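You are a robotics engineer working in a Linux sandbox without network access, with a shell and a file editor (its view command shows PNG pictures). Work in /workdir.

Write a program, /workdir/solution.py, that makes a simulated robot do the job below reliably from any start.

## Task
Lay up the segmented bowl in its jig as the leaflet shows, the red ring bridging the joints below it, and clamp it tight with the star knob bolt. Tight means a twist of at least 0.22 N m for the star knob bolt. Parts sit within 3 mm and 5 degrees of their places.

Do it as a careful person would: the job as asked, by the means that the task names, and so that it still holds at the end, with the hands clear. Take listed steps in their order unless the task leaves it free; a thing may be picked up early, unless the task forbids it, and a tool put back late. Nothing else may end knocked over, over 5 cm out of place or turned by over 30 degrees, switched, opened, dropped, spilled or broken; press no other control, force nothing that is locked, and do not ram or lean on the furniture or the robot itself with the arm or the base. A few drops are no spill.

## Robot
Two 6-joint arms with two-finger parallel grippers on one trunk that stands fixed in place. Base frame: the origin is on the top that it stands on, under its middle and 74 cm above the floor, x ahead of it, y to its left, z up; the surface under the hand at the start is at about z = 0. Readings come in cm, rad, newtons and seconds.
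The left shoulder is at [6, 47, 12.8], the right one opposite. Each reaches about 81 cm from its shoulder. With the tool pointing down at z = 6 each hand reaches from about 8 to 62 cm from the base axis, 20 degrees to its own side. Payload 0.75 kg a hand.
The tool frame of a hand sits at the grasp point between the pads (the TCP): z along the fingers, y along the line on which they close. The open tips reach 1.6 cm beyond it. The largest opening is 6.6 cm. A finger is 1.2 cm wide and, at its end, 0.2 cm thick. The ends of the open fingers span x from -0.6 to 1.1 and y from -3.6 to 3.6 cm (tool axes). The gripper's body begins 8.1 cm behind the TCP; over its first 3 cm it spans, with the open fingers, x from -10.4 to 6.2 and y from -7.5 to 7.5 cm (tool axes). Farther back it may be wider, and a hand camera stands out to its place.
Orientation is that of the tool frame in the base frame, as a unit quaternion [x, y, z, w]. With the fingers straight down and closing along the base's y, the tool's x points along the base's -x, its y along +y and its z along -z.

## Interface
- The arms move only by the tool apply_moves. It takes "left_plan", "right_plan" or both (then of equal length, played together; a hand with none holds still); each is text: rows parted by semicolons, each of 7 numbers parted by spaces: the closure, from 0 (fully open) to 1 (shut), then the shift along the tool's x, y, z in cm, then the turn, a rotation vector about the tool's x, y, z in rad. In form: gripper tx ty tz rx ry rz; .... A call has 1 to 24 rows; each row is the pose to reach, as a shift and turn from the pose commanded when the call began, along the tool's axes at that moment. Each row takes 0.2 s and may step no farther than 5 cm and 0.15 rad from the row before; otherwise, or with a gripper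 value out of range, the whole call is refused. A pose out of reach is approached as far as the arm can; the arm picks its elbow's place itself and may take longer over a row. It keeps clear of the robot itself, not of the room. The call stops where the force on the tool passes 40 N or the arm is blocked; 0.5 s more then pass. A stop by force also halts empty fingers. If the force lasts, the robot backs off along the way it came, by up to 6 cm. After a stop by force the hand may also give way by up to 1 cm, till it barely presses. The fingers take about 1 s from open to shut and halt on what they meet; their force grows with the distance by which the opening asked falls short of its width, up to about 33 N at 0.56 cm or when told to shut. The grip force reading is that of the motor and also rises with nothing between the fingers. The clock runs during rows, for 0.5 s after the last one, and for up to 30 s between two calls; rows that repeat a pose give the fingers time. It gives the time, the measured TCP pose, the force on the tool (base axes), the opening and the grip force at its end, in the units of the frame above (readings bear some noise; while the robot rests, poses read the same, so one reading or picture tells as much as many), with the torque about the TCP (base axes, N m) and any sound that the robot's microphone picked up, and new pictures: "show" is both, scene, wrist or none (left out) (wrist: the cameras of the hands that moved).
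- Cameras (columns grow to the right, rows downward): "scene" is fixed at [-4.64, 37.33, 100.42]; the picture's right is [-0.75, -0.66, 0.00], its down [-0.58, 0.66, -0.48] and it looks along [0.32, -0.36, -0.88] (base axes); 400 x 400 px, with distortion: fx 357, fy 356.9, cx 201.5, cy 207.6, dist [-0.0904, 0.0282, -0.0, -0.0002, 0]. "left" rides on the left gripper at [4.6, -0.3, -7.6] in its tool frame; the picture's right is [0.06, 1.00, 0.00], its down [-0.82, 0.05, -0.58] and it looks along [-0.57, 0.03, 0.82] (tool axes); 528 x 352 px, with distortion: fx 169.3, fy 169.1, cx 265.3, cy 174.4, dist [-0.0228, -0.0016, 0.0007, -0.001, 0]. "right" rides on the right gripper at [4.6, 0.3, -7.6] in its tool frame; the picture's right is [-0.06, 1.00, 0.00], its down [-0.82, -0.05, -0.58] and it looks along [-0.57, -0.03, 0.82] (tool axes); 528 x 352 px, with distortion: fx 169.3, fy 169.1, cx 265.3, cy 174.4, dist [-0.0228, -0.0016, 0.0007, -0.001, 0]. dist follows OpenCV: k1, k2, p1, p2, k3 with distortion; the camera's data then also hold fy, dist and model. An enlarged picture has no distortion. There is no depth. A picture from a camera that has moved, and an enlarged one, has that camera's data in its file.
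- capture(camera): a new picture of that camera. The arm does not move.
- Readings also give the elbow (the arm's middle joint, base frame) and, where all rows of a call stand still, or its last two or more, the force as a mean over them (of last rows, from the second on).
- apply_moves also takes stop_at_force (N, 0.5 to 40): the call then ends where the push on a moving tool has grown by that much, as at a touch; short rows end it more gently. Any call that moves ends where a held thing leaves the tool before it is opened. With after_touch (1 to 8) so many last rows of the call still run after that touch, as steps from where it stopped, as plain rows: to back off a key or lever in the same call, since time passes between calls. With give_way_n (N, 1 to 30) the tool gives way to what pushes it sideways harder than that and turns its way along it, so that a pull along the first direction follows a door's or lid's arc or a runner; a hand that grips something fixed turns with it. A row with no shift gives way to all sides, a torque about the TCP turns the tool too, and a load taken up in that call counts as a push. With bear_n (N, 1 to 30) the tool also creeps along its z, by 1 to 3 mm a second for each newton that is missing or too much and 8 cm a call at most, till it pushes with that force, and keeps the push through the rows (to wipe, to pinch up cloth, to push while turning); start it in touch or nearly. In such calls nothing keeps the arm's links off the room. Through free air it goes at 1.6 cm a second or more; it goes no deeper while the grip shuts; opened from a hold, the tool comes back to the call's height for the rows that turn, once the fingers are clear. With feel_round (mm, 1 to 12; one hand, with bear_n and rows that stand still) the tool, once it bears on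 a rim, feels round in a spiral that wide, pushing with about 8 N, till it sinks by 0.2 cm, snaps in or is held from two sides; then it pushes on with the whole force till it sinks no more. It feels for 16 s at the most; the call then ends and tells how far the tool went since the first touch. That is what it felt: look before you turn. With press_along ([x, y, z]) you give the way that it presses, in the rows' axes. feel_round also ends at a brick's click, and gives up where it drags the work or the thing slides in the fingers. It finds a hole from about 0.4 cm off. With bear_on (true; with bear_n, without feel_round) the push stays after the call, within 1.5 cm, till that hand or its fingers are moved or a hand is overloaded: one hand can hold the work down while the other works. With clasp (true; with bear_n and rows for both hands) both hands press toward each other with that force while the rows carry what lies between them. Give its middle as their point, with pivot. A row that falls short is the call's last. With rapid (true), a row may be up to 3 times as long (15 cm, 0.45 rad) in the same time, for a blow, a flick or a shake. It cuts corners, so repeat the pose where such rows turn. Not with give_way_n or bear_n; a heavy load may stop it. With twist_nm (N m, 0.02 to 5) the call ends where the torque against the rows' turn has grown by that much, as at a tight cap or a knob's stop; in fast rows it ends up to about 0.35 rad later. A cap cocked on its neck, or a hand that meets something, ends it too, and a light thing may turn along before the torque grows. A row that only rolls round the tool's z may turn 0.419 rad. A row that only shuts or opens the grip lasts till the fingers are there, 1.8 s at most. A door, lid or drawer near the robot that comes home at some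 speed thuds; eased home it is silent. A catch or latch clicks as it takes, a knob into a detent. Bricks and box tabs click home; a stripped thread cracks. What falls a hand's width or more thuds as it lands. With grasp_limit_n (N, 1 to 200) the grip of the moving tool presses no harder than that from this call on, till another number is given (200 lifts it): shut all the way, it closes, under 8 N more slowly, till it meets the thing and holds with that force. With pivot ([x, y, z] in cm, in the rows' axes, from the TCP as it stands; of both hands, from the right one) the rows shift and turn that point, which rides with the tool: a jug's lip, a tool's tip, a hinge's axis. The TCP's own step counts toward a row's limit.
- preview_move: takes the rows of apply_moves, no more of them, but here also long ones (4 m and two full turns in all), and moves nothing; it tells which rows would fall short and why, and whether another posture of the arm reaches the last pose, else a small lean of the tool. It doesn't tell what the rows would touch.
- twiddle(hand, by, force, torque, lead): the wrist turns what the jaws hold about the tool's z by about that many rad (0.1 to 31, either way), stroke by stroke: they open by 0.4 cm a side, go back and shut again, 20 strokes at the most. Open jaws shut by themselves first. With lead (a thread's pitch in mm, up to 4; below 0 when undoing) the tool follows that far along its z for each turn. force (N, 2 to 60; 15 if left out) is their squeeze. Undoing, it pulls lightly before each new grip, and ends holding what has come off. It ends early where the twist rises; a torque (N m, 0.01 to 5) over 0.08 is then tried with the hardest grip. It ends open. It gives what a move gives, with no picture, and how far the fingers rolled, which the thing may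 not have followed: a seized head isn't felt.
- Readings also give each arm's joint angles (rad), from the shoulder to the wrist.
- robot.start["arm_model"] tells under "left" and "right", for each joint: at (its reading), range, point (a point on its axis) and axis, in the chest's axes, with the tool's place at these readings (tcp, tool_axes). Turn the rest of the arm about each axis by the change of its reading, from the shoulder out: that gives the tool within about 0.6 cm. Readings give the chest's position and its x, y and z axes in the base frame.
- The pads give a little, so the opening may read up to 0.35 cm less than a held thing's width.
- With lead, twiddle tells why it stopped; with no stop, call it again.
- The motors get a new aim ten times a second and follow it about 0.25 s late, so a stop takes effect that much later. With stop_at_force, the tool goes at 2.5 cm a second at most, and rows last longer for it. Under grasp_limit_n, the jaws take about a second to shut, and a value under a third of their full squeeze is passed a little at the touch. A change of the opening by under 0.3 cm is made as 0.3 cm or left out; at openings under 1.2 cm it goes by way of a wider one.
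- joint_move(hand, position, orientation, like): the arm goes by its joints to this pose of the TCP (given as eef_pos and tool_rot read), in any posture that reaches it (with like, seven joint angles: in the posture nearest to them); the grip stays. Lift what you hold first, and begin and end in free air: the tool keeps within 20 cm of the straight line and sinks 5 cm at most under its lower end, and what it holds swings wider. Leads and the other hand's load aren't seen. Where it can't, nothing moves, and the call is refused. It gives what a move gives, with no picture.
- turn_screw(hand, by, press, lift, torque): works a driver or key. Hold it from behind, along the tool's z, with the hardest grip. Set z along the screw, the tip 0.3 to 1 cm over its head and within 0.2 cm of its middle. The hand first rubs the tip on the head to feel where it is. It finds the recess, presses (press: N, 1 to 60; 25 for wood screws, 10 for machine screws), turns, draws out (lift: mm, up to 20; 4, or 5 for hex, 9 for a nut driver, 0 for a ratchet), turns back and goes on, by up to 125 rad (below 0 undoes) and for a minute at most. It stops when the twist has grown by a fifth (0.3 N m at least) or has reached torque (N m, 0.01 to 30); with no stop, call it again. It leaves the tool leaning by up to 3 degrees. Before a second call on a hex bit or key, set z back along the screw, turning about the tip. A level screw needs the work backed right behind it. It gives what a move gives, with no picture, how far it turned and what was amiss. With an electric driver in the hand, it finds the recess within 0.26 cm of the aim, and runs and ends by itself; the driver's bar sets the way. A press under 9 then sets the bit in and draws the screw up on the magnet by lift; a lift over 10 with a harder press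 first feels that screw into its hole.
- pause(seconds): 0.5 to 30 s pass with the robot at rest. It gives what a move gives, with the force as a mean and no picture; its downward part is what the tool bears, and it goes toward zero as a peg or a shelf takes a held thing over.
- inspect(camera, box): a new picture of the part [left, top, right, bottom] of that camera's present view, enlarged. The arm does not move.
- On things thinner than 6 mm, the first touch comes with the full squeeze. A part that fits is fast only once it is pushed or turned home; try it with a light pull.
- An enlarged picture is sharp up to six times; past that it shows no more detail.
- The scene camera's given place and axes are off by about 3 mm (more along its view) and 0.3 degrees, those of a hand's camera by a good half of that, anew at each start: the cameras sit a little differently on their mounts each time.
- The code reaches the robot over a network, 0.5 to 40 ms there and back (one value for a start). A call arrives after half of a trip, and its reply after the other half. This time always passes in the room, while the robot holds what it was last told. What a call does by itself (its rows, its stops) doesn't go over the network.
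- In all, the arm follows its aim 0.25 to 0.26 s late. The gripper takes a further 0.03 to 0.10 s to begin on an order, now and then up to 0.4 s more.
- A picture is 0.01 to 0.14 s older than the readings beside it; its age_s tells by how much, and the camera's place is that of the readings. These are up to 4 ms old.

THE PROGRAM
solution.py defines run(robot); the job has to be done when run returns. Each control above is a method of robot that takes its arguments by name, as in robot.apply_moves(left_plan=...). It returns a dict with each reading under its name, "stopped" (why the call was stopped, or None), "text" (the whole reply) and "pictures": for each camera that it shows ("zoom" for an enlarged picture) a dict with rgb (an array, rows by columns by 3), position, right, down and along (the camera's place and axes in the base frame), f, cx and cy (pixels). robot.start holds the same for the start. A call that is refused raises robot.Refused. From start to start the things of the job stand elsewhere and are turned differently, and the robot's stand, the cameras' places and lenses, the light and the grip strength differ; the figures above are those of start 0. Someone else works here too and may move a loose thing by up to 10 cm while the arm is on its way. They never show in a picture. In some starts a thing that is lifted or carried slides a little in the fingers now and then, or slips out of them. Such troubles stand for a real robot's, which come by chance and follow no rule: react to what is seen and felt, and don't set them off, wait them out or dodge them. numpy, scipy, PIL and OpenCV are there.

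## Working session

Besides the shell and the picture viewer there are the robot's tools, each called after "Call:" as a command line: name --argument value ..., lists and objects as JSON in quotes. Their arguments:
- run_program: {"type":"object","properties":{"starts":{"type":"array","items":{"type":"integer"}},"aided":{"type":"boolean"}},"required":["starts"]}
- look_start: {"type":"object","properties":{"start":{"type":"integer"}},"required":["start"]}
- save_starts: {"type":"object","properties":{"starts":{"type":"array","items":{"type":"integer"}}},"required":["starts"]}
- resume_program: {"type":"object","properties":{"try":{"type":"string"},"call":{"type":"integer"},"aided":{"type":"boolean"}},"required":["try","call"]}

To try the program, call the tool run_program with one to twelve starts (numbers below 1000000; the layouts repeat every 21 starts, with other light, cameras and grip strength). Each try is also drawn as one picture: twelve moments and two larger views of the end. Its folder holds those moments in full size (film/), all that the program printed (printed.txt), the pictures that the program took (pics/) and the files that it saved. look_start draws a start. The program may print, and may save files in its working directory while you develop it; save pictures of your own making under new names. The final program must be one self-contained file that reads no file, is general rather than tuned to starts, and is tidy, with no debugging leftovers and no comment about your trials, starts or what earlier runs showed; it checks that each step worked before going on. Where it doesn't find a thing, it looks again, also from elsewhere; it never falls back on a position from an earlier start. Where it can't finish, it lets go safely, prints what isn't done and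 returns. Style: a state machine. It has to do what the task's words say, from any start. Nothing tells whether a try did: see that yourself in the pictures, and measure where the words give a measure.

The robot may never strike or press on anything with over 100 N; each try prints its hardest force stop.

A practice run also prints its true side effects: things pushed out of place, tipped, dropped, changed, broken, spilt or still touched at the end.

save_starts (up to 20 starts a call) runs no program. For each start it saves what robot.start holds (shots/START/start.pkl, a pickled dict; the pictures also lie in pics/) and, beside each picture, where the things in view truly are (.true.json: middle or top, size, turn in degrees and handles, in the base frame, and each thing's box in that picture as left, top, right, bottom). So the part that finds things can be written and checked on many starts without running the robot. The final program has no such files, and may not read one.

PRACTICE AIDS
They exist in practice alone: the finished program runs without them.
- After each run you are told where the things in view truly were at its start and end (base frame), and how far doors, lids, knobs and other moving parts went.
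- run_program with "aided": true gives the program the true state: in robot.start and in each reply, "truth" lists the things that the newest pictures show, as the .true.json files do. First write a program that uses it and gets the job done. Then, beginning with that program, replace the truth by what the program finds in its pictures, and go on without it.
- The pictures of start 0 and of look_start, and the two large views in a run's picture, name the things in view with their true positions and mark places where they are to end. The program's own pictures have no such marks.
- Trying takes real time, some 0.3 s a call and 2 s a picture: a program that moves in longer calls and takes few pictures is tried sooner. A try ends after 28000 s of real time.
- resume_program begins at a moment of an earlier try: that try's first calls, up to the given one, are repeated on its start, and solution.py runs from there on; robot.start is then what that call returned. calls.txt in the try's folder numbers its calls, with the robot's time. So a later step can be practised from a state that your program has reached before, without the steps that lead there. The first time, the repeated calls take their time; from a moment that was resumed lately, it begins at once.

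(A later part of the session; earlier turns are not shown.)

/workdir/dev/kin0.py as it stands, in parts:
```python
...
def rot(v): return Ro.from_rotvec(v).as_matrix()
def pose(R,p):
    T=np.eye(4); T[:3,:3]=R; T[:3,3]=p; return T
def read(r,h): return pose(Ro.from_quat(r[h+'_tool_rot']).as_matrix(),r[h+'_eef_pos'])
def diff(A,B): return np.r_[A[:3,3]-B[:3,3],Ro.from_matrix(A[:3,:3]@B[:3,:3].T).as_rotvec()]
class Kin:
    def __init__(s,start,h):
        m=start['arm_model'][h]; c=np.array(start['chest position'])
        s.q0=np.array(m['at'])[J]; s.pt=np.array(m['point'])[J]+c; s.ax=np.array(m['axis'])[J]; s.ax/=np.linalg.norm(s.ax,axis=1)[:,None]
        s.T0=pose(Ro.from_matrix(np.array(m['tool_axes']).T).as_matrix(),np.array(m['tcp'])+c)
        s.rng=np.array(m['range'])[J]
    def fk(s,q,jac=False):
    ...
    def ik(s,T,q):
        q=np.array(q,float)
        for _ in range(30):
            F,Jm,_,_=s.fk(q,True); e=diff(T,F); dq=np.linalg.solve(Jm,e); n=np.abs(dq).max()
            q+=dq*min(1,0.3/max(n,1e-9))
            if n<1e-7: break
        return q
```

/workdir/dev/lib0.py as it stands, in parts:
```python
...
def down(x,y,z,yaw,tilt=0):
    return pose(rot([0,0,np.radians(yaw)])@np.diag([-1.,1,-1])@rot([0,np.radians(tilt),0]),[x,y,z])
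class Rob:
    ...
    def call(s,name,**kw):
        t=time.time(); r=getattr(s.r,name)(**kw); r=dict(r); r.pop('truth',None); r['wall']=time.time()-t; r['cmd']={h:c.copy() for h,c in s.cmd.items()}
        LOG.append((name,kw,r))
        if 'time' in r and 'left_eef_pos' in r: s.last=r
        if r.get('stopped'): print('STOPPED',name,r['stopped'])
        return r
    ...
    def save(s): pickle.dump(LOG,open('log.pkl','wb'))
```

View /workdir/v/a.png

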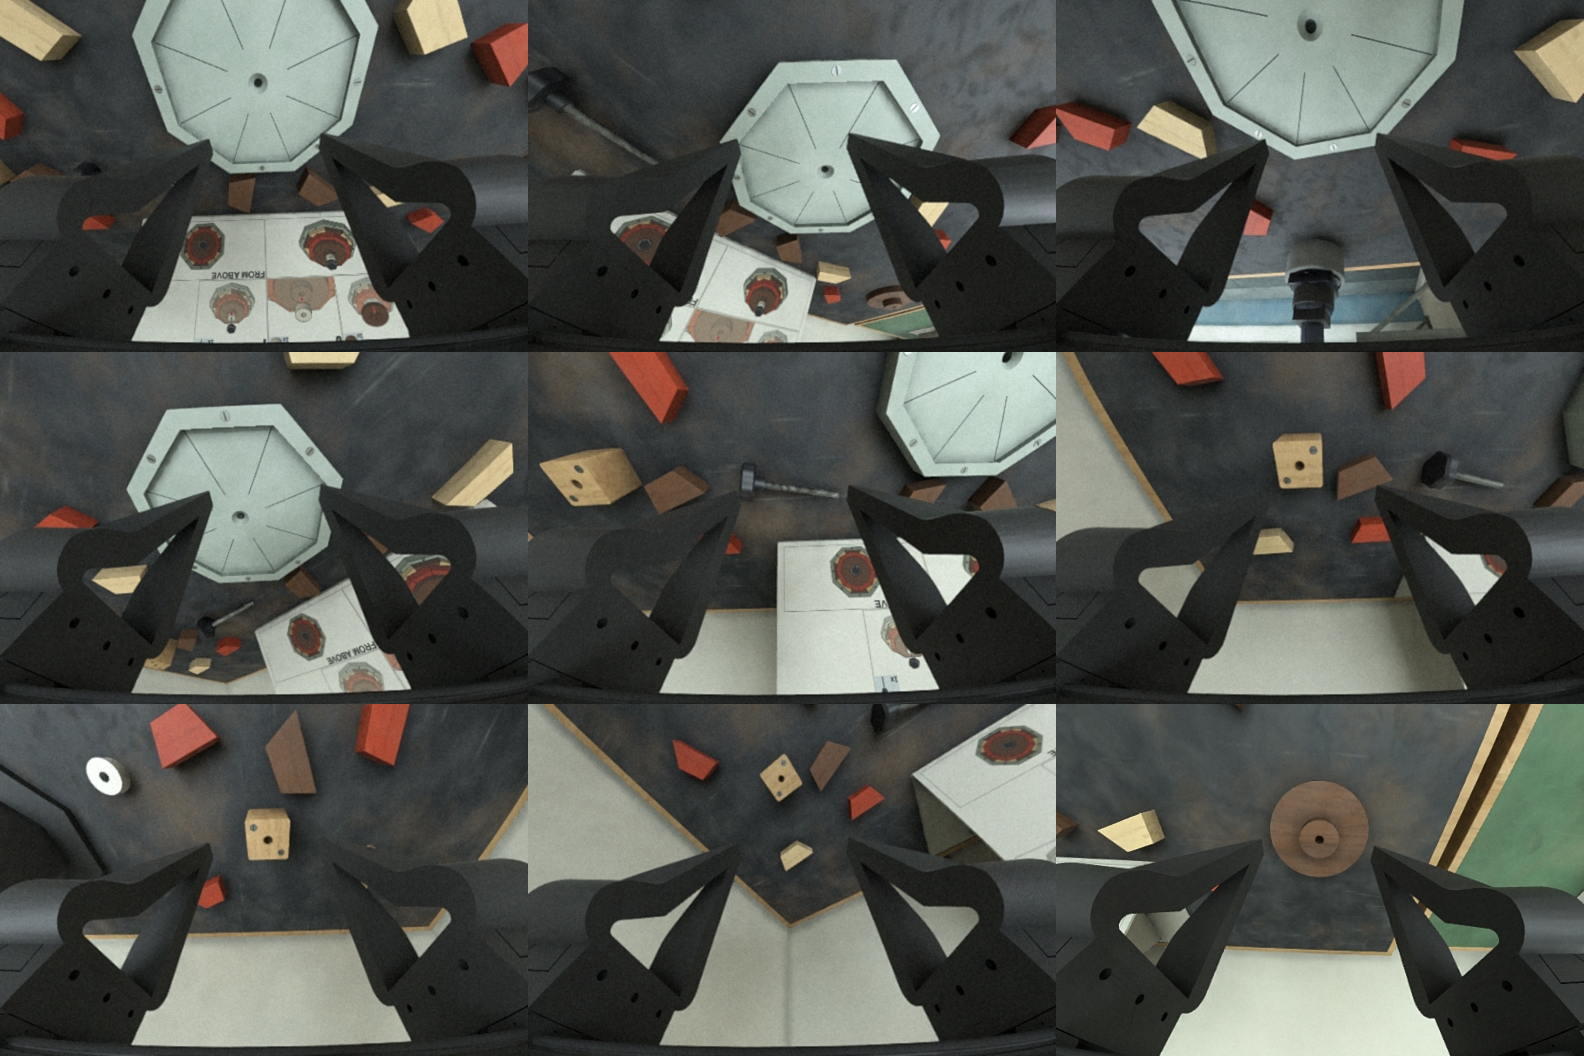

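View /workdir/v/b.png

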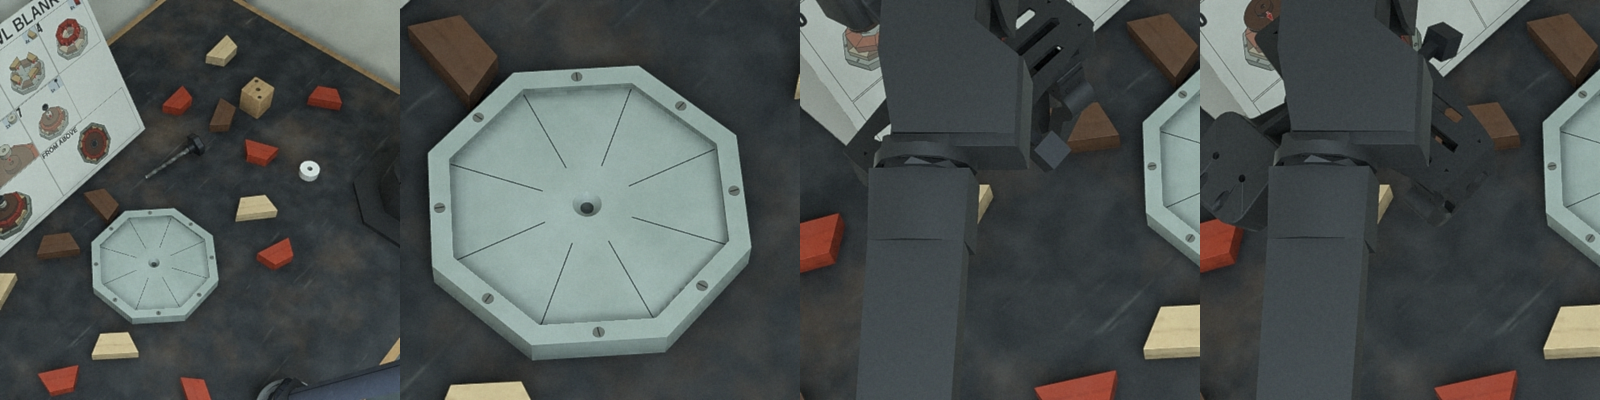

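```bash
cd /workdir
cat > dev/vis0.py <<'E'
import numpy as np, cv2
from kin0 import *
TAN=np.tan(np.pi/8)
def apply(T,P): return P@T[:3,:3].T+T[:3,3]
def flat(x,y,z,yaw): return pose(rot([0,0,yaw]),[x,y,z])
def nudge(T,d): return pose(rot(d[3:])@T[:3,:3],T[:3,3]+d[:3])
class Pic:
    def __init__(s,p):
        s.rgb=p['rgb']; s.img=p['rgb'].astype(np.float32); s.f=np.array([p['f'],p.get('fy',p['f'])]); s.c=np.array([p['cx'],p['cy']]); s.d=np.array(p.get('dist',np.zeros(5)),float)
        s.T=pose(Ro.from_matrix(np.array([p['right'],p['down'],p['along']]).T).as_matrix(),p['position']); s.h,s.w=s.rgb.shape[:2]
    def px(s,P,T=None):
        T=s.T if T is None else T
        Q=(P-T[:3,3])@T[:3,:3]; z=np.maximum(Q[...,2],1e-3); x=np.clip(Q[...,0]/z,-2.3,2.3); y=np.clip(Q[...,1]/z,-2.3,2.3)
        r=np.minimum(x*x+y*y,5); k=1+s.d[0]*r+s.d[1]*r*r
        return np.stack([x*k+2*s.d[2]*x*y+s.d[3]*(r+2*x*x),y*k+s.d[2]*(r+2*y*y)+2*s.d[3]*x*y],-1)*s.f+s.c
    def ray(s,uv,T=None):
        T=s.T if T is None else T
        K=np.array([[s.f[0],0,s.c[0]],[0,s.f[1],s.c[1]],[0,0,1]])
        n=cv2.undistortPoints(np.array(uv,float).reshape(-1,1,2),K,s.d).reshape(-1,2)
        return np.c_[n,np.ones(len(n))]@T[:3,:3].T
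    def on(s,uv,z,T=None):
        T=s.T if T is None else T
        d=s.ray(uv,T); return T[:3,3]+d*((z-T[2,3])/d[:,2:3])
def ngon(r,n,ph=0): a=ph+2*np.pi*np.arange(n)/n; return r*np.c_[np.cos(a),np.sin(a)]
UP=np.array([0,0,1.])
class Shape:
    # samples: point, tangent, n1, n2, kind (0 convex edge, 1 concave edge, 2 dark line), tag
    def __init__(s): s.S=[]; s.solids=[]
    def edge(s,a,b,n1,n2,kind=0,tag=0,n=None,trim=0.08):
        L=np.linalg.norm(b-a); n=n or max(1,int(round(L/0.35)))
        for t in (trim+(1-2*trim)*(np.arange(n)+.5)/n): s.S.append(np.r_[a+(b-a)*t,(b-a)/L,n1,n2,kind,tag])
    def prism(s,poly,z0,z1,hollow=False,upright=True,solid=True,low=True,tag=0,n=None):
        m=len(poly); N=[]
        for i in range(m):
            d=poly[(i+1)%m]-poly[i]; N.append(np.array([d[1],-d[0],0])/np.linalg.norm(d))
        sg=-1 if hollow else 1
        for i in range(m):
            a,b=poly[i],poly[(i+1)%m]
            s.edge(np.r_[a,z1],np.r_[b,z1],UP,sg*N[i],0,tag,n)
            if low: s.edge(np.r_[a,z0],np.r_[b,z0],sg*N[i],sg*N[i],0,tag+1,n)
            if upright: s.edge(np.r_[a,z0],np.r_[a,z1],N[i-1],N[i],0,tag+2)
        if solid and not hollow: s.block(poly,z0,z1)
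    def block(s,poly,z0,z1):
        d=np.roll(poly,-1,0)-poly; N=np.c_[d[:,1],-d[:,0]]/np.linalg.norm(d,axis=1)[:,None]
        s.solids.append((np.r_[np.c_[N,np.zeros(len(N))],[UP,-UP]],np.r_[(N*poly).sum(1),z1,-z0]))
    def done(s): s.S=np.array(s.S); return s
def segment(w,l,h=2.0,t=TAN):
    s=Shape(); i=l/2-w*t; s.poly=np.array([[w/2,-l/2],[w/2,l/2],[-w/2,i],[-w/2,-i]]); s.prism(s.poly,-h/2,h/2); return s.done()
def jig(ain=8.75,aout=10.2,h0=1.2,h1=2.0,rc=0.95,rs=0.35,asc=9.5):
    s=Shape(); c=np.cos(np.pi/8); I=ngon(ain/c,8,-np.pi/8); O=ngon(aout/c,8,-np.pi/8)
    s.prism(O,0,h1,upright=False,solid=False,low=False,tag=0); s.prism(I,h0,h1,hollow=True,upright=False,low=False,tag=3)
    for i in range(8):
        j=(i+1)%8; s.block(np.array([O[i],O[j],I[j],I[i]]),0,h1)
        s.edge(np.r_[I[i]*3.2/9.4,h0],np.r_[I[i]*.93,h0],UP,UP,2,6)
    s.block(O,0,h0)
    s.prism(ngon(rc,16),h0,h0,hollow=True,upright=False,low=False,tag=7,n=1)
    return s.done()
def hidden(P,eye,solids):
    out=np.zeros(len(P),bool); D=eye-P; L=np.linalg.norm(D,axis=1); D=D/L[:,None]
    for T,(N,b) in solids:
        Nw=N@T[:3,:3].T; bw=b+Nw@T[:3,3]-0.01
        num=bw-P@Nw.T; den=D@Nw.T; den=np.where(np.abs(den)<1e-9,1e-9,den); t=num/den
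        lo=np.where(den<0,t,-1e9).max(1); hi=np.where(den>0,t,1e9).min(1)
        out|=np.maximum(lo,0.05)<np.minimum(hi,L)
    return out
def visible(pic,T,shape,X,solids,mask=None):
    S=shape.S; R=X[:3,:3]; P=apply(X,S[:,:3]); V=T[:3,3]-P; V/=np.linalg.norm(V,axis=1)[:,None]
    a=((S[:,6:9]@R.T)*V).sum(1); b=((S[:,9:12]@R.T)*V).sum(1)
    uv=pic.px(P,T)
    ok=(np.maximum(a,b)>0.1)&(uv[:,0]>4)&(uv[:,0]<pic.w-5)&(uv[:,1]>4)&(uv[:,1]<pic.h-5)&(-V@T[:3,2]>0.4)
    if mask is not None: ok[ok]=~mask[uv[ok,1].astype(int),uv[ok,0].astype(int)]
    ok[ok]=~hidden(P[ok],T[:3,3],solids)
    return np.flatnonzero(ok)
def search(pic,uv,n,line,R):
    t=np.arange(-R-2,R+2.01,0.5); tg=np.c_[-n[:,1],n[:,0]]
    G=(uv[:,None,None]+t[None,:,None,None]*n[:,None,None]+np.array([-1.2,0,1.2])[None,None,:,None]*tg[:,None,None]).astype(np.float32).reshape(len(uv),-1,2)
    V=cv2.remap(pic.img,G[...,0],G[...,1],cv2.INTER_CUBIC,borderMode=cv2.BORDER_REPLICATE).reshape(len(uv),len(t),3,3).mean(2)
    g=np.linalg.norm(V[:,5:-1]+V[:,4:-2]-V[:,2:-4]-V[:,1:-5],axis=2)/2
    l=np.maximum(0,(np.minimum(V[:,6:].sum(2),V[:,:-6].sum(2))-V[:,3:-3].sum(2))/1.7)
    l2=((V[:,6:]+V[:,:-6])/2-V[:,3:-3]).sum(2)/1.7
    g=np.where(line[:,None],l2*(l>0),g); t=t[3:-3]
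    pk=(g[:,1:-1]>=g[:,:-2])&(g[:,1:-1]>g[:,2:])&(g[:,1:-1]>5)
    sc=pk*np.minimum(g[:,1:-1],40)**.7*np.exp(-.5*(t[1:-1]/(0.6*R))**2)
    k=sc.argmax(1)+1; i=np.arange(len(uv)); a,b,c=g[i,k-1],g[i,k],g[i,k+1]
    off=t[k]+0.25*(a-c)/np.minimum(a-2*b+c,-1e-6)
    return off,np.where(sc.max(1)>0,b,0)
def observe(pic,T,shape,X,solids,R,mask=None):
    idx=visible(pic,T,shape,X,solids,mask)
    if not len(idx): return None
    S=shape.S[idx]; P=apply(X,S[:,:3]); uv=pic.px(P,T); d=pic.px(P+0.01*S[:,3:6]@X[:3,:3].T,T)-uv; n=np.c_[-d[:,1],d[:,0]]/np.maximum(np.linalg.norm(d,axis=1),1e-9)[:,None]
    off,g=search(pic,uv,n,S[:,12]==2,R)
    return idx,P,uv,n,off,g
def fitcam(pic,T,things,mask=None,Rs=(14,10,7,5,3,2,2),sig=np.r_[1,1,1,.1,.1,.1]):
    T0=T.copy(); solids=[(X,s) for sh,X in things for s in sh.solids]
    for R in Rs:
        O=[o for o in (observe(pic,T,sh,X,solids,R,mask) for sh,X in things) if o]
        P,uv,n,off,g=[np.concatenate([o[i] for o in O]) for i in range(1,6)]
        Jp=np.stack([((pic.px(P+e,T)-uv)*n).sum(1)/1e-3 for e in np.eye(3)*1e-3],1)
        A=-np.c_[Jp,np.cross(P-T[:3,3],Jp)]; d=np.zeros(6); e0=diff(T,T0)
        for it in range(6):
            r=off-A@d; c=max(0.4,R*0.4*0.8**it); w=(g>0)*np.minimum(g/20,1)/(1+(r/c)**2)**2/(c*3)**2
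            H=A.T@(A*w[:,None])+np.diag(sig**-2.); d=np.linalg.solve(H,A.T@(w*off)-e0/sig**2)
        T=nudge(T,d)
    return T,(np.abs(r)<0.8)[g>0].sum()/len(r),len(r),H
def draw(pic,T,things,mask=None,k=3):
    im=cv2.resize(pic.rgb,None,fx=k,fy=k,interpolation=cv2.INTER_CUBIC); solids=[(X,s) for sh,X in things for s in sh.solids]
    for sh,X in things:
        i=visible(pic,T,sh,X,solids,mask)
        for u in pic.px(apply(X,sh.S[i,:3]),T): cv2.circle(im,tuple(int(v) for v in ((u+.5)*k-.5)*16),16,(0,255,0),-1,cv2.LINE_AA,4)
    return im
E
cd dev; cat > t1.py <<'E'
from vis0 import *
import pickle,json
np.set_printoptions(precision=2,suppress=True,linewidth=200)
L=pickle.load(open('../runs/005_start0/log.pkl','rb'))
tr=json.load(open('../shots/0/pics/000_scene.true.json'))['things']
big=segment(3.4,7.1); red=segment(3.2,6.2)
th=[(red if t['name'][0]=='r' else big,flat(*t['centre'],np.radians(t['yaw']))) for t in tr if 'segm' in t['name']]+[(red,flat(50.8,-36.6,1,np.radians(3)))]
p=Pic(L[25][2]['pictures']['zoom']); 
T,q,n,H=fitcam(p,p.T,th,Rs=(6,4,3,2,2),sig=np.r_[.3,.3,.5,.005,.005,.005]); print(diff(T,p.T)*[1,1,1,57,57,57],q,n)
print(p.on([[153,263],[127,209],[172,208]],1.5,T))
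a=draw(p,T,th,k=2)
p=Pic(L[3][2]['pictures']['right'])
b=draw(p,p.T,th,k=2)
cv2.imwrite('../v/a.png',np.hstack([a[:704],b])[:,:,::-1])
E
python3 t1.py
```

```text
[ 0.06 -0.29 -0.36  0.03  0.03  0.1 ] 0.9274269557021678 1061
[[ 31.51  -6.85   1.5 ]
 [ 41.76 -11.97   1.5 ]
 [ 36.13 -17.17   1.5 ]]
```

View /workdir/v/a.png

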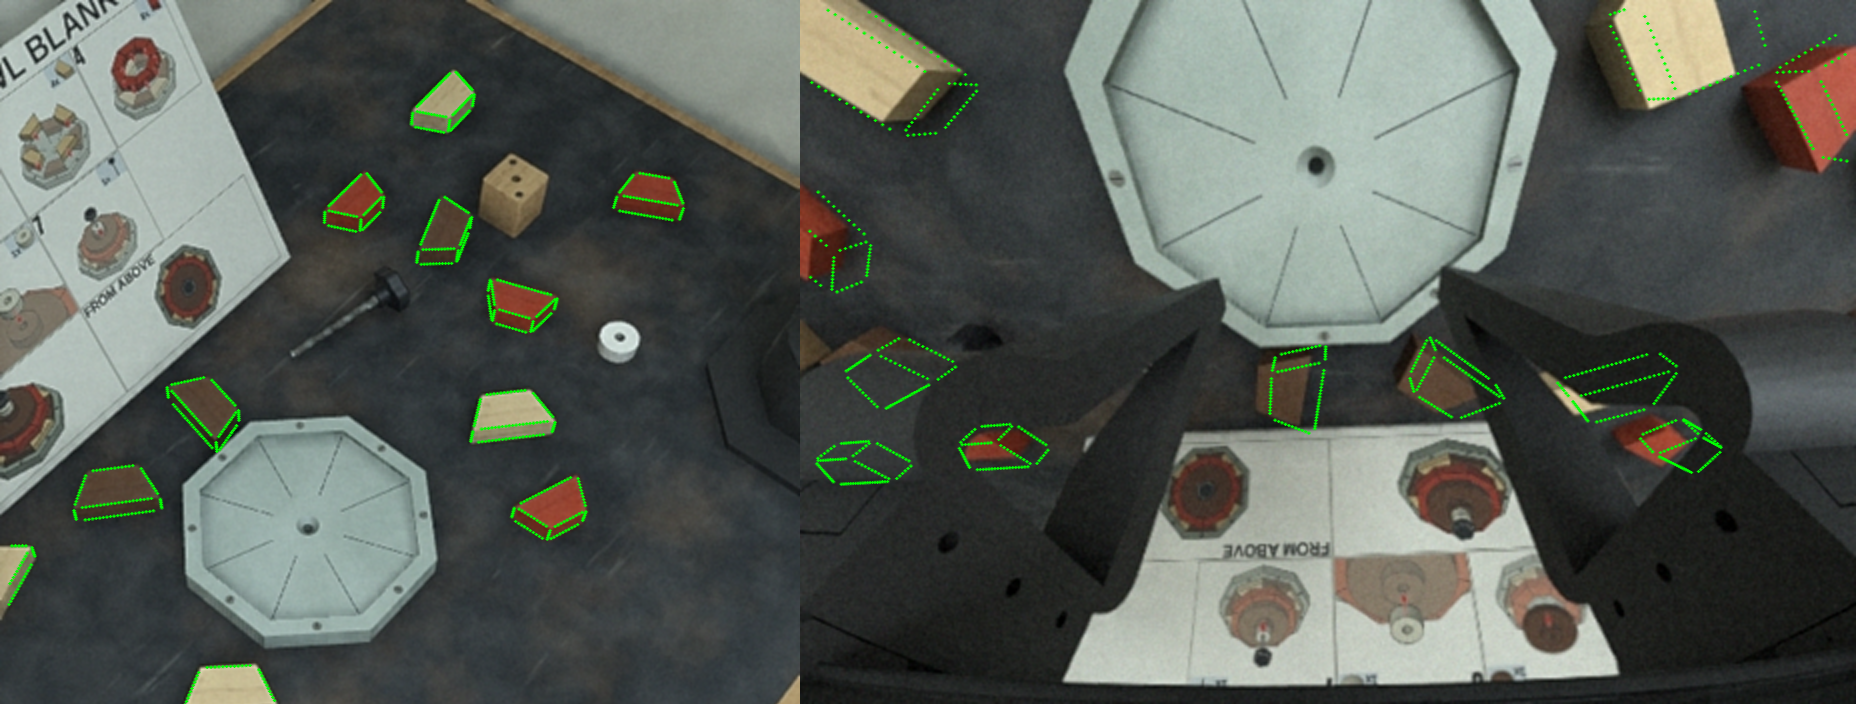

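```bash
cd /workdir/dev; cat > t2.py <<'E'
from vis0 import *
import pickle,json
from scipy.optimize import least_squares
np.set_printoptions(precision=2,suppress=True,linewidth=200)
L=pickle.load(open('../runs/005_start0/log.pkl','rb'))
tr=json.load(open('../shots/0/pics/000_scene.true.json'))['things']
big=segment(3.4,7.1); red=segment(3.2,6.2)
th=[(red if t['name'][0]=='r' else big,flat(*t['centre'],np.radians(t['yaw']))) for t in tr if 'segm' in t['name']]+[(red,flat(50.8,-36.6,1,np.radians(3)))]
poly=np.array([(0,170),(75,175),(110,165),(210,134),(218,150),(165,305),(135,335),(410,335),(372,285),(315,150),(318,128),(420,158),(460,160),(528,152),(528,352),(0,352)])
m=np.zeros((352,528),np.uint8); cv2.fillPoly(m,[poly],1); mask={'right':m>0,'left':m[:,::-1]>0}
def coarse(pic,T,things,mask):
    solids=[(X,s) for sh,X in things for s in sh.solids]
    P=[];D=[]
    for sh,X in things:
        i=visible(pic,T,sh,X,solids,mask); i=i[sh.S[i,12]!=2]; P.append(apply(X,sh.S[i,:3])); D.append(sh.S[i,3:6]@X[:3,:3].T)
    P=np.concatenate(P);D=np.concatenate(D)
    uv=pic.px(P,T); d=pic.px(P+.01*D,T)-uv; n=np.c_[-d[:,1],d[:,0]]/np.linalg.norm(d,axis=1)[:,None]; w=np.minimum(np.linalg.norm(d,axis=1)*35,3)
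    B=cv2.GaussianBlur(pic.img,(0,0),2); gx=cv2.Sobel(B,-1,1,0)/8; gy=cv2.Sobel(B,-1,0,1)/8
    best=(0,T)
    g=np.radians(np.arange(-7,7.1,1))
    for a in g:
      for b in g:
        for c in g[::2]:
            T2=nudge(T,np.r_[0,0,0,T[:3,:3]@[a,b,c]]); u=pic.px(P,T2).round().astype(int); u[:,0]=u[:,0].clip(0,527); u[:,1]=u[:,1].clip(0,351)
            e=np.linalg.norm(gx[u[:,1],u[:,0]]*n[:,:1]+gy[u[:,1],u[:,0]]*n[:,1:],axis=1); sc=(np.minimum(e,10)*w*~mask[u[:,1],u[:,0]]).sum()
            if sc>best[0]: best=(sc,T2)
    return best[1]
if __name__=='__main__':
  out=[]
  for i,(n,k,r) in enumerate(L):
    for c,p in r.get('pictures',{}).items():
        if c in mask:
            p=Pic(p); T=coarse(p,p.T,th,mask[c]); T,q,n,H=fitcam(p,T,th,mask[c],Rs=(8,6,5,4,3,2,2))
            print(i,c,p.T[:3,3],diff(T,p.T)*[1,1,1,57,57,57],round(q,2),n); out.append((i,c,T,q,n,H))
  pickle.dump(out,open('cams5.pkl','wb'))
E
python3 t2.py
```

```text
0 right [30.09 -6.14 28.94] [-0.22  0.24  0.41  1.04 -0.99  1.58] 0.94 687
0 left [29.81 23.41 29.18] [-0.04  0.49  0.09  0.72  0.81  0.32] 0.9 434
2 right [29.57 -6.62 26.82] [-0.22  0.28  0.41  1.01 -0.97  1.61] 0.95 683
3 right [29.4 -6.8 19.5] [-0.34  0.24  0.39  1.07 -1.15  1.73] 0.94 410
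4 right [ 26.49 -16.86  16.07] [-0.01  0.14  0.22  1.51 -0.96  1.96] 0.87 349
5 right [ 28.41 -16.82  16.47] [-0.31  0.26  0.38  1.45 -1.08  1.62] 0.89 552
6 right [29.48 -8.29 16.78] [-0.22  0.44  0.49  1.5  -0.51  1.74] 0.95 345
7 right [33.75 -4.63 19.76] [-0.07  0.3   0.54  1.6  -0.14  1.67] 0.9 221
9 right [26.88  1.31 16.74] [-0.4   0.28  0.52  1.15 -0.86  1.71] 0.88 516
10 right [34.01 -2.33 15.78] [-0.41  0.38  0.56  1.13 -0.93  1.87] 0.93 571
11 right [17.42 -6.62 15.97] [-0.05  0.66  0.06 -0.05  0.39  1.63] 0.59 381
12 right [31.3  -6.78 16.93] [-0.36  0.25  0.34  1.08 -1.27  1.62] 0.9 209
13 right [25.31 -6.86 35.35] [-0.24  0.23  0.45  1.15 -0.92  1.52] 0.89 861
14 right [ 35.12 -25.48  19.45] [-0.24  0.15  0.28  0.43 -1.58  1.79] 0.97 265
15 right [ 39.7  -30.66  19.37] [-0.11  0.13  0.3   0.83 -1.57  1.81] 0.89 946
16 right [ 35.31 -43.9   20.88] [-0.21  0.03  0.26 -0.37 -1.79  1.56] 0.92 353
17 right [ 40.07 -39.42  21.01] [-0.07  0.03  0.43 -0.11 -1.18  1.63] 0.96 250
18 right [ 27.41 -37.35  19.47] [-0.14  0.    0.58  0.27 -1.16  1.74] 0.93 345
19 right [ 22.18 -34.2   19.35] [-0.17  0.1   0.25  1.05 -1.53  1.83] 0.89 964
20 right [ 13.87 -20.21  19.69] [-0.29  0.18  0.4   1.54 -0.8   1.8 ] 0.89 647
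21 right [12.47 -5.92 19.83] [-0.39  0.28  0.48  1.54 -0.58  1.68] 0.94 610
22 right [ 38.8  -43.67  32.14] [-0.14  0.03  0.34 -0.5  -1.54  1.45] 0.88 353
27 left [39.24 35.91 21.43] [-0.13  0.28  0.28  0.46  0.74  0.4 ] 0.96 104
28 left [43.72 40.66 21.53] [0.23 0.36 0.21 0.17 0.91 0.54] 0.94 1039
29 left [27.59 23.44 19.28] [-0.03  0.42  0.15  1.14  0.85  0.64] 0.91 378
30 left [29.6  27.62 19.31] [0.24 0.49 0.17 0.85 0.79 0.55] 0.89 771
31 left [31.56 19.2  19.26] [0.01 0.28 0.07 0.59 1.21 0.46] 0.94 307
32 left [16.57 30.61 19.53] [0.17 0.57 0.19 1.1  0.69 0.57] 0.94 846
33 left [25.32  7.84 19.6 ] [0.07 0.58 0.02 1.16 0.52 0.41] 0.98 479
34 left [29.84  6.62 19.67] [0.5  0.54 0.11 1.14 0.53 0.48] 0.97 835
36 left [30.44 -2.7  19.58] [ 0.02  0.25 -0.09  1.14  0.63  0.32] 0.97 516
38 left [46.05 17.96 21.39] [0.47 0.28 0.15 0.72 0.84 0.42] 0.93 903
39 left [22.25  8.93 18.97] [0.55 0.46 0.06 1.23 0.28 0.33] 0.78 284
40 left [29.2  14.68 33.57] [-0.02  0.45  0.1   0.97  0.63  0.34] 0.92 503
```

```bash
cd /workdir/dev; cat > t3.py <<'E'
from t2 import *
cams=pickle.load(open('cams5.pkl','rb'))
pics=[(Pic(L[i][2]['pictures'][c]),T,mask[c],i,c) for i,c,T,q,n,H in cams]
def jg(v):
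    ain,aout,h0,h1,rc,hb=v[3:]
    s=Shape(); c=np.cos(np.pi/8); I=ngon(ain/c,8,-np.pi/8); O=ngon(aout/c,8,-np.pi/8)
    s.prism(O,hb,h1,upright=False,solid=False,low=True,tag=0,n=20); s.prism(I,h0,h1,hollow=True,upright=False,low=True,tag=3,n=20)
    for i in range(8):
        j=(i+1)%8; s.block(np.array([O[i],O[j],I[j],I[i]]),0,h1)
        s.edge(np.r_[I[i]*3.2/9.4,h0],np.r_[I[i]*.93,h0],UP,UP,2,6,n=14)
    s.block(O,0,h0)
    s.prism(ngon(rc,16),h0,h0,hollow=True,upright=False,low=False,tag=7,n=1)
    return s.done(),flat(v[0],v[1],0,v[2])
m=np.array([38.95-31.51,-14.57+6.85])
v=np.array([31.5,-6.85,np.arctan2(m[1],m[0]),8.8,10.3,1.2,2.0,.95,0])
for R in (7,5,4,3,2,2,1.5,1.5):
    sh,X=jg(v); A=[];b=[];G=[];tg=[]
    var=[jg(v+np.eye(len(v))[k]*1e-3) for k in range(len(v))]
    solids=[(Y,s) for s2,Y in th+[(sh,X)] for s in s2.solids]
    for p,T,mk,i,c in pics:
        if np.linalg.norm(T[:2,3]-v[:2])>22: continue
        o=observe(p,T,sh,X,solids,R,mk)
        if not o: continue
        idx,P,uv,n,off,g=o
        A.append(np.stack([((p.px(apply(Y,s2.S[idx,:3]),T)-uv)*n).sum(1)/1e-3 for s2,Y in var],1)); b.append(off);G.append(g); tg.append(sh.S[idx,13])
    A=np.concatenate(A);b=np.concatenate(b);G=np.concatenate(G);tg=np.concatenate(tg); d=np.zeros(len(v))
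    for it in range(6):
        r=b-A@d; c=max(.4,R*.5*.8**it); w=(G>0)/(1+(r/c)**2)**2
        d=np.linalg.solve(A.T@(A*w[:,None])+np.eye(len(v)),A.T@(w*b))
    v=v+d; print(v.round(3),[(int(t),round((np.abs(r[tg==t])<.7).mean(),2),round(np.median(r[tg==t]),2)) for t in np.unique(tg)])
    if R<=3:
        new=[]
        for p,T,mk,i,c in pics:
            T,q,n,H=fitcam(p,T,th+[jg(v)],mk,Rs=(3,2)) if i!=11 else fitcam(p,nudge(p.T,np.r_[-.3,.3,.4,np.radians([1.4,-.7,1.7])]),th+[jg(v)],mk,Rs=(5,3,2)); new.append((p,T,mk,i,c))
        pics=new
pickle.dump([(i,c,T) for p,T,mk,i,c in pics],open('cams5b.pkl','wb'))
ims=[draw(p,T,th+[jg(v)],mk,3)[:700] for p,T,mk,i,c in pics if i in(4,)]
cv2.imwrite('../v/a.png',np.vstack(ims)[:,:,::-1])
E
python3 t3.py | sed 's/np.float64//g' | tail -4
```

```text
[31.5  -6.98 -0.78  8.67 10.02  1.6   2.2   0.93  0.05] [(0, (1.0), (0.03)), (1, (1.0), (0.0)), (3, (1.0), (0.02)), (4, (0.85), (-0.05)), (6, (1.0), (0.0)), (7, (0.9), (-0.03))]
[31.5  -6.98 -0.78  8.67 10.03  1.6   2.2   0.93  0.05] [(0, (1.0), (0.03)), (1, (1.0), (0.01)), (3, (1.0), (0.02)), (4, (0.85), (-0.05)), (6, (1.0), (0.0)), (7, (0.9), (-0.03))]
[31.5  -6.98 -0.78  8.67 10.03  1.6   2.2   0.93  0.05] [(0, (1.0), (0.03)), (1, (1.0), (0.0)), (3, (1.0), (0.02)), (4, (0.85), (-0.06)), (6, (1.0), (0.0)), (7, (0.9), (-0.02))]
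[31.5  -6.98 -0.78  8.67 10.03  1.6   2.2   0.93  0.05] [(0, (1.0), (0.03)), (1, (1.0), (0.0)), (3, (1.0), (0.02)), (4, (0.85), (-0.06)), (6, (1.0), (0.0)), (7, (0.9), (-0.02))]
```

View /workdir/v/a.png

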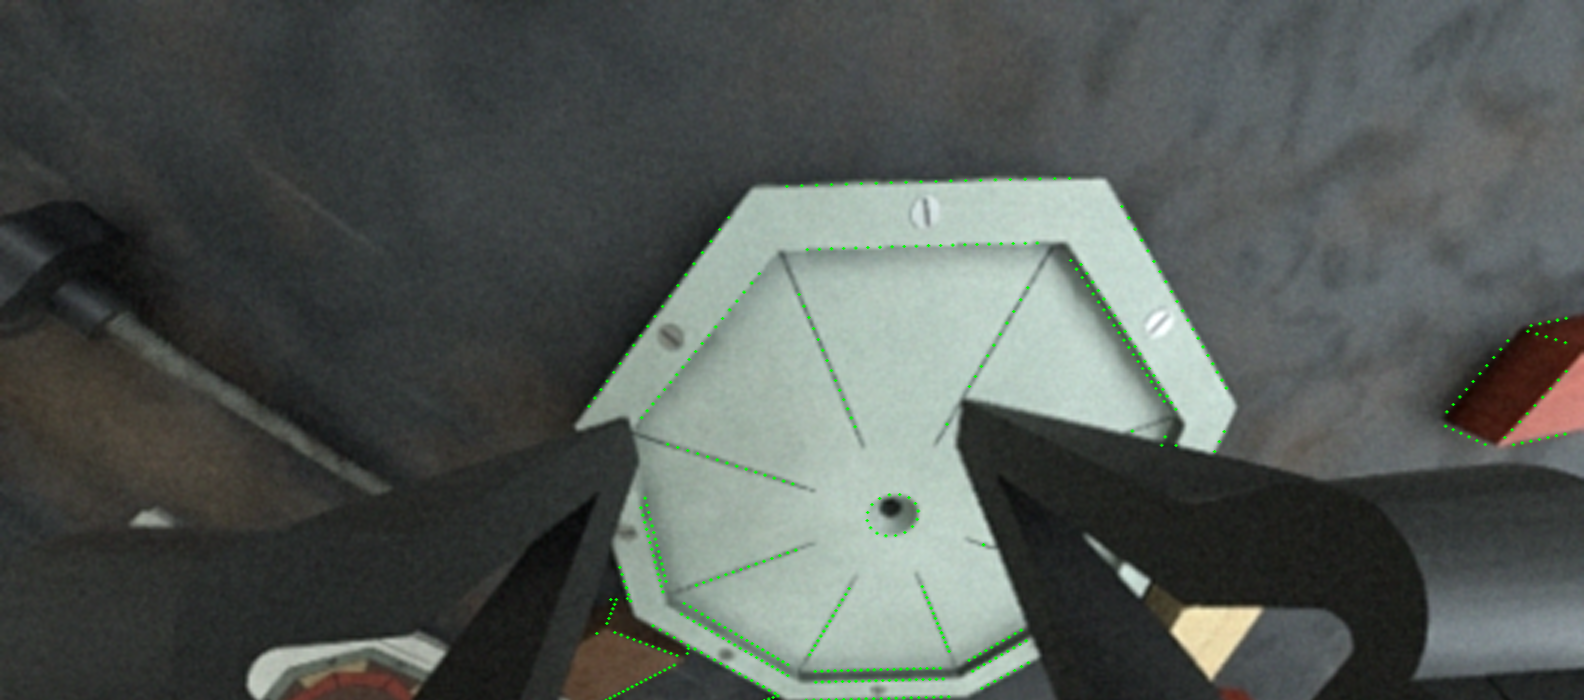

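```bash
cd /workdir/dev; cat > t4.py <<'E'
from t2 import *
cams=pickle.load(open('cams5b.pkl','rb'))
pics=[(Pic(L[i][2]['pictures'][c]),T,mask[c],i,c) for i,c,T in cams]
def sg(v):
    w,l,h,t=v[3:]; s=Shape(); i=l/2-w*t; s.prism(np.array([[w/2,-l/2],[w/2,l/2],[-w/2,i],[-w/2,-i]]),0,h,n=10); return s.done(),flat(v[0],v[1],0,v[2])
JG=(jig(8.67,10.03,1.6,2.2,.93),flat(31.5,-6.98,0,0.005))
for k,(sh0,X0) in enumerate(th):
  v=np.r_[X0[:2,3],np.arctan2(X0[1,0],X0[0,0]),(3.2,6.2) if sh0 is red else (3.4,7.1),2,TAN]
  for R in (2,1.5,1.5):
    sh,X=sg(v); A=[];b=[];G=[]
    var=[sg(v+np.eye(len(v))[j]*1e-3) for j in range(len(v))]
    solids=[(Y,s) for s2,Y in th[:k]+th[k+1:]+[(sh,X),JG] for s in s2.solids]
    for p,T,mk,i,c in pics:
        if np.linalg.norm(T[:2,3]-v[:2])>20: continue
        o=observe(p,T,sh,X,solids,R,mk)
        if not o: continue
        idx,P,uv,n,off,g=o
        A.append(np.stack([((p.px(apply(Y,s2.S[idx,:3]),T)-uv)*n).sum(1)/1e-3 for s2,Y in var],1)); b.append(off);G.append(g)
    if not A: break
    A=np.concatenate(A);b=np.concatenate(b);G=np.concatenate(G); d=np.zeros(len(v))
    for it in range(6):
        r=b-A@d; c=.5; w=(G>0)/(1+(r/c)**2)**2
        d=np.linalg.solve(A.T@(A*w[:,None])+np.eye(len(v)),A.T@(w*b))
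    v=v+d
  print(sh0 is red,' '.join(f'{x:.3f}' for x in v),len(b))
# error model
for c in('right','left'):
    K=Kin(L[0][2],c); D=[]
    for p,T,mk,i,cc in pics:
        if cc==c:
            r=L[i][2]; q=K.ik(read(r,c),np.array(r[c+'_joint angles'])[J]); D.append((q,np.linalg.inv(read(r,c))@p.T,p.T,T,i))
    M=np.mean([d[1] for d in D],0); print(c,'mount',M.round(4).tolist())
    def model(x,q,Tr,mode):
        F,Jm,A,P=K.fk(q,True)
        tq=lambda i,pts:sum(m*np.cross(pp-P[i],[0,0,-9.8])@A[i] for m,pp in pts)/100
        up=(1.0,(P[1]+P[2])/2); fo=(.7,(P[2]+P[4])/2); ha=(.7,(P[4]+F[:3,3])/2)
        g=np.array([0,tq(1,[up,fo,ha]),tq(2,[fo,ha]),0,0,0])
        dq=x[:6]+(np.r_[0,x[12:14],0,0,0]*g if mode>1 else 0)
        X=K.fk(q+dq)@np.linalg.inv(F)@Tr
        return X@pose(rot(x[9:12]),x[6:9]) if mode else X
    for mode in(0,1,2):
        f=lambda x:np.r_[np.concatenate([diff(T,model(x,q,Tr,mode))*[1,1,1,20,20,20] for q,_,Tr,T,i in D]),x[6:9]*.1,x[9:12]*5,x[12:]*.1]
        s=least_squares(f,np.zeros(14),loss='soft_l1',f_scale=.05); x=s.x; e=s.fun[:len(D)*6].reshape(-1,6)*[10,10,10,57/20,57/20,57/20]
        print(mode,'off deg',np.degrees(x[:6]),'cam mm',x[6:9]*10,'deg',np.degrees(x[9:12]),'flex deg/Nm',np.degrees(x[12:]),'rms mm,deg',e.std(0))
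    print(np.c_[[d[4] for d in D],e])
E
python3 t4.py
```

```text
False 31.295 27.044 -0.713 3.377 7.030 1.974 0.416 490
False 25.904 -26.787 2.424 3.397 7.048 1.992 0.413 240
False 45.736 -10.270 1.373 3.392 7.080 1.965 0.414 413
False 47.297 13.234 -2.812 3.399 7.015 1.987 0.413 197
False 45.839 0.801 2.442 3.379 7.057 1.959 0.410 449
False 26.606 7.881 2.344 3.402 7.070 1.984 0.415 897
False 42.395 -39.312 0.375 3.405 7.078 1.975 0.416 298
False 52.610 -52.379 0.057 3.445 7.099 1.979 0.407 136
True 32.313 -36.691 -1.202 3.192 6.121 2.006 0.400 287
True 16.667 30.577 -1.097 3.186 6.127 1.998 0.416 82
True 12.064 5.775 1.003 3.170 6.120 1.977 0.411 191
True 54.109 22.410 -0.526 3.201 6.193 2.000 0.425 9
True 17.276 -21.700 -0.333 3.198 6.163 1.993 0.413 317
True 30.901 -55.732 2.052 3.202 6.176 1.968 0.411 231
True 28.819 17.520 -0.623 3.195 6.116 1.975 0.411 422
True 50.834 -36.594 0.047 3.214 6.199 1.931 0.409 231
right mount [[-0.0601, -0.8171, -0.5734, 4.6686], [0.9982, -0.0495, -0.034, 0.2699], [-0.0006, -0.5744, 0.8186, -7.5267], [0.0, 0.0, 0.0, 1.0]]
0 off deg [ 0.57 -0.66  0.1  -0.22 -0.99 -1.07] cam mm [0. 0. 0.] deg [0. 0. 0.] flex deg/Nm [0. 0.] rms mm,deg [1.21 1.36 1.06 0.16 0.2  0.06]
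1 off deg [ 0.49 -0.4   0.83 -0.07 -1.99 -1.19] cam mm [ 0.55  2.82 -5.09] deg [-0.16 -0.13 -0.11] flex deg/Nm [0. 0.] rms mm,deg [0.61 1.41 0.72 0.11 0.11 0.08]
2 off deg [ 0.5  -0.77  0.88 -0.08 -1.73 -1.18] cam mm [ 0.64  1.99 -3.84] deg [-0.13 -0.12 -0.1 ] flex deg/Nm [ 0.05 -0.07] rms mm,deg [0.59 1.38 0.63 0.1  0.14 0.08]
[[ 0.    0.86 -0.54 -0.    0.    0.1  -0.09]
 [ 2.    0.97 -0.09  0.07 -0.02  0.1  -0.06]
 [ 3.   -0.06  0.17 -0.08  0.   -0.08  0.01]
 [ 4.   -0.53  0.64 -0.28  0.05 -0.03  0.01]
 [ 5.   -0.2   0.86 -0.26  0.06  0.06  0.  ]
 [ 6.    0.02  1.42 -0.12 -0.01  0.12  0.02]
 [ 7.    0.24  0.04  0.1   0.09  0.06 -0.03]
 [ 9.   -0.18  0.4   0.15  0.08 -0.1   0.01]
 [10.   -0.1   0.48 -0.29 -0.03 -0.13  0.04]
 [11.   -0.47  1.71  0.4   0.07 -0.02  0.1 ]
 [12.   -0.27 -0.29 -0.49  0.11 -0.14 -0.02]
 [13.    0.93 -0.29  0.23  0.05  0.09 -0.14]
 [14.   -0.51 -1.02 -0.81 -0.13 -0.13  0.06]
 [15.   -0.57 -0.96 -0.88 -0.06 -0.03  0.12]
 [16.   -1.48 -1.92 -0.36 -0.22  0.02 -0.07]
 [17.   -0.08 -3.03 -0.18 -0.04  0.3  -0.05]
 [18.   -0.26 -2.26  2.18  0.17  0.46  0.06]
 [19.   -0.67  0.52  0.32 -0.07  0.06  0.12]
 [20.   -0.38  1.86  0.75  0.09  0.12  0.09]
 [21.   -0.45  1.98  0.89  0.15  0.06 -0.03]
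 [22.   -1.14 -2.44  0.15 -0.22  0.11 -0.19]]
left mount [[0.0601, -0.8175, -0.5728, 4.5901], [0.9982, 0.0491, 0.0346, -0.3102], [-0.0002, -0.5738, 0.819, -7.5533], [0.0, 0.0, 0.0, 1.0]]
0 off deg [-0.57 -0.02 -0.11 -0.03  1.37 -0.15] cam mm [0. 0. 0.] deg [0. 0. 0.] flex deg/Nm [0. 0.] rms mm,deg [1.96 1.53 0.63 0.12 0.2  0.09]
1 off deg [-0.5   0.31 -0.08  0.05  0.97 -0.07] cam mm [ 2.55  0.63 -2.56] deg [-0.01  0.12  0.07] flex deg/Nm [0. 0.] rms mm,deg [0.46 1.2  0.65 0.11 0.16 0.08]
2 off deg [-0.5   0.34  0.16  0.05  0.96 -0.07] cam mm [ 2.56  0.67 -2.61] deg [-0.01  0.12  0.07] flex deg/Nm [-0.   -0.08] rms mm,deg [0.47 1.19 0.64 0.12 0.16 0.08]
[[ 0.    0.19 -0.26 -0.3  -0.11  0.02 -0.08]
 [27.   -0.29 -3.02  1.44  0.14 -0.57 -0.08]
 [28.    0.54 -1.2   1.18 -0.1  -0.11  0.09]
 [29.   -0.03  0.09 -0.34 -0.06 -0.08  0.12]
 [30.    0.16 -0.27 -0.17  0.02 -0.04  0.1 ]
 [31.    1.51  0.44  0.25 -0.21  0.13  0.01]
 [32.    0.38  1.07 -0.67  0.06 -0.01  0.13]
 [33.   -0.15  0.39 -0.32  0.02  0.   -0.02]
 [34.   -0.24  0.75  0.11  0.13  0.07  0.02]
 [36.    0.1   0.16 -0.2   0.12  0.01 -0.02]
 [38.    0.41 -1.17  1.03  0.06  0.02 -0.03]
 [39.    0.52  2.06 -0.28  0.21  0.06 -0.08]
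 [40.   -0.3  -0.6   0.12 -0.01 -0.01 -0.11]]
```

```bash
cd /workdir
cat > dev/e3.py <<'E'
def run(robot):
    R=Rob(robot); rng=np.random.default_rng(0)
    try:
        P={'left':down(32,30,13,20),'right':down(30,-12,13,10)}
        for h in('left','right'):
            r=R.call('joint_move',hand=h,position=list(P[h][:3,3]),orientation=list(Ro.from_matrix(P[h][:3,:3]).as_quat())); R.cmd[h]=P[h]
        q0={h:R.k[h].ik(P[h],R.q(h)) for h in P}; dq=np.zeros(6)
        for i in range(130):
            if i%5==0: dq=rng.uniform(-1,1,6)*[.02,.04,.04,.04,.04,.04]; n=3; sg=rng.choice([-1,1],6)
            else: dq=dq+sg*rng.uniform(0,1,6)*[.005,.014,.014,.01,.01,.006]; n=1+(i//5)%2
            kw={}
            for h in P:
                T=R.k[h].fk(q0[h]+dq); D=np.linalg.inv(R.cmd[h])@T; d=np.r_[D[:3,3],Ro.from_matrix(D[:3,:3]).as_rotvec()]; R.cmd[h]=T
                kw[h+'_plan']=';'.join('0 '+' '.join(f'{v:.5f}' for v in d*min(1,(j+1)/n)) for j in range(n+2))
            R.call('apply_moves',**kw)
    finally: R.save()
E
cat dev/kin0.py dev/lib0.py dev/e3.py > solution.py
```

```text
(no output)
```

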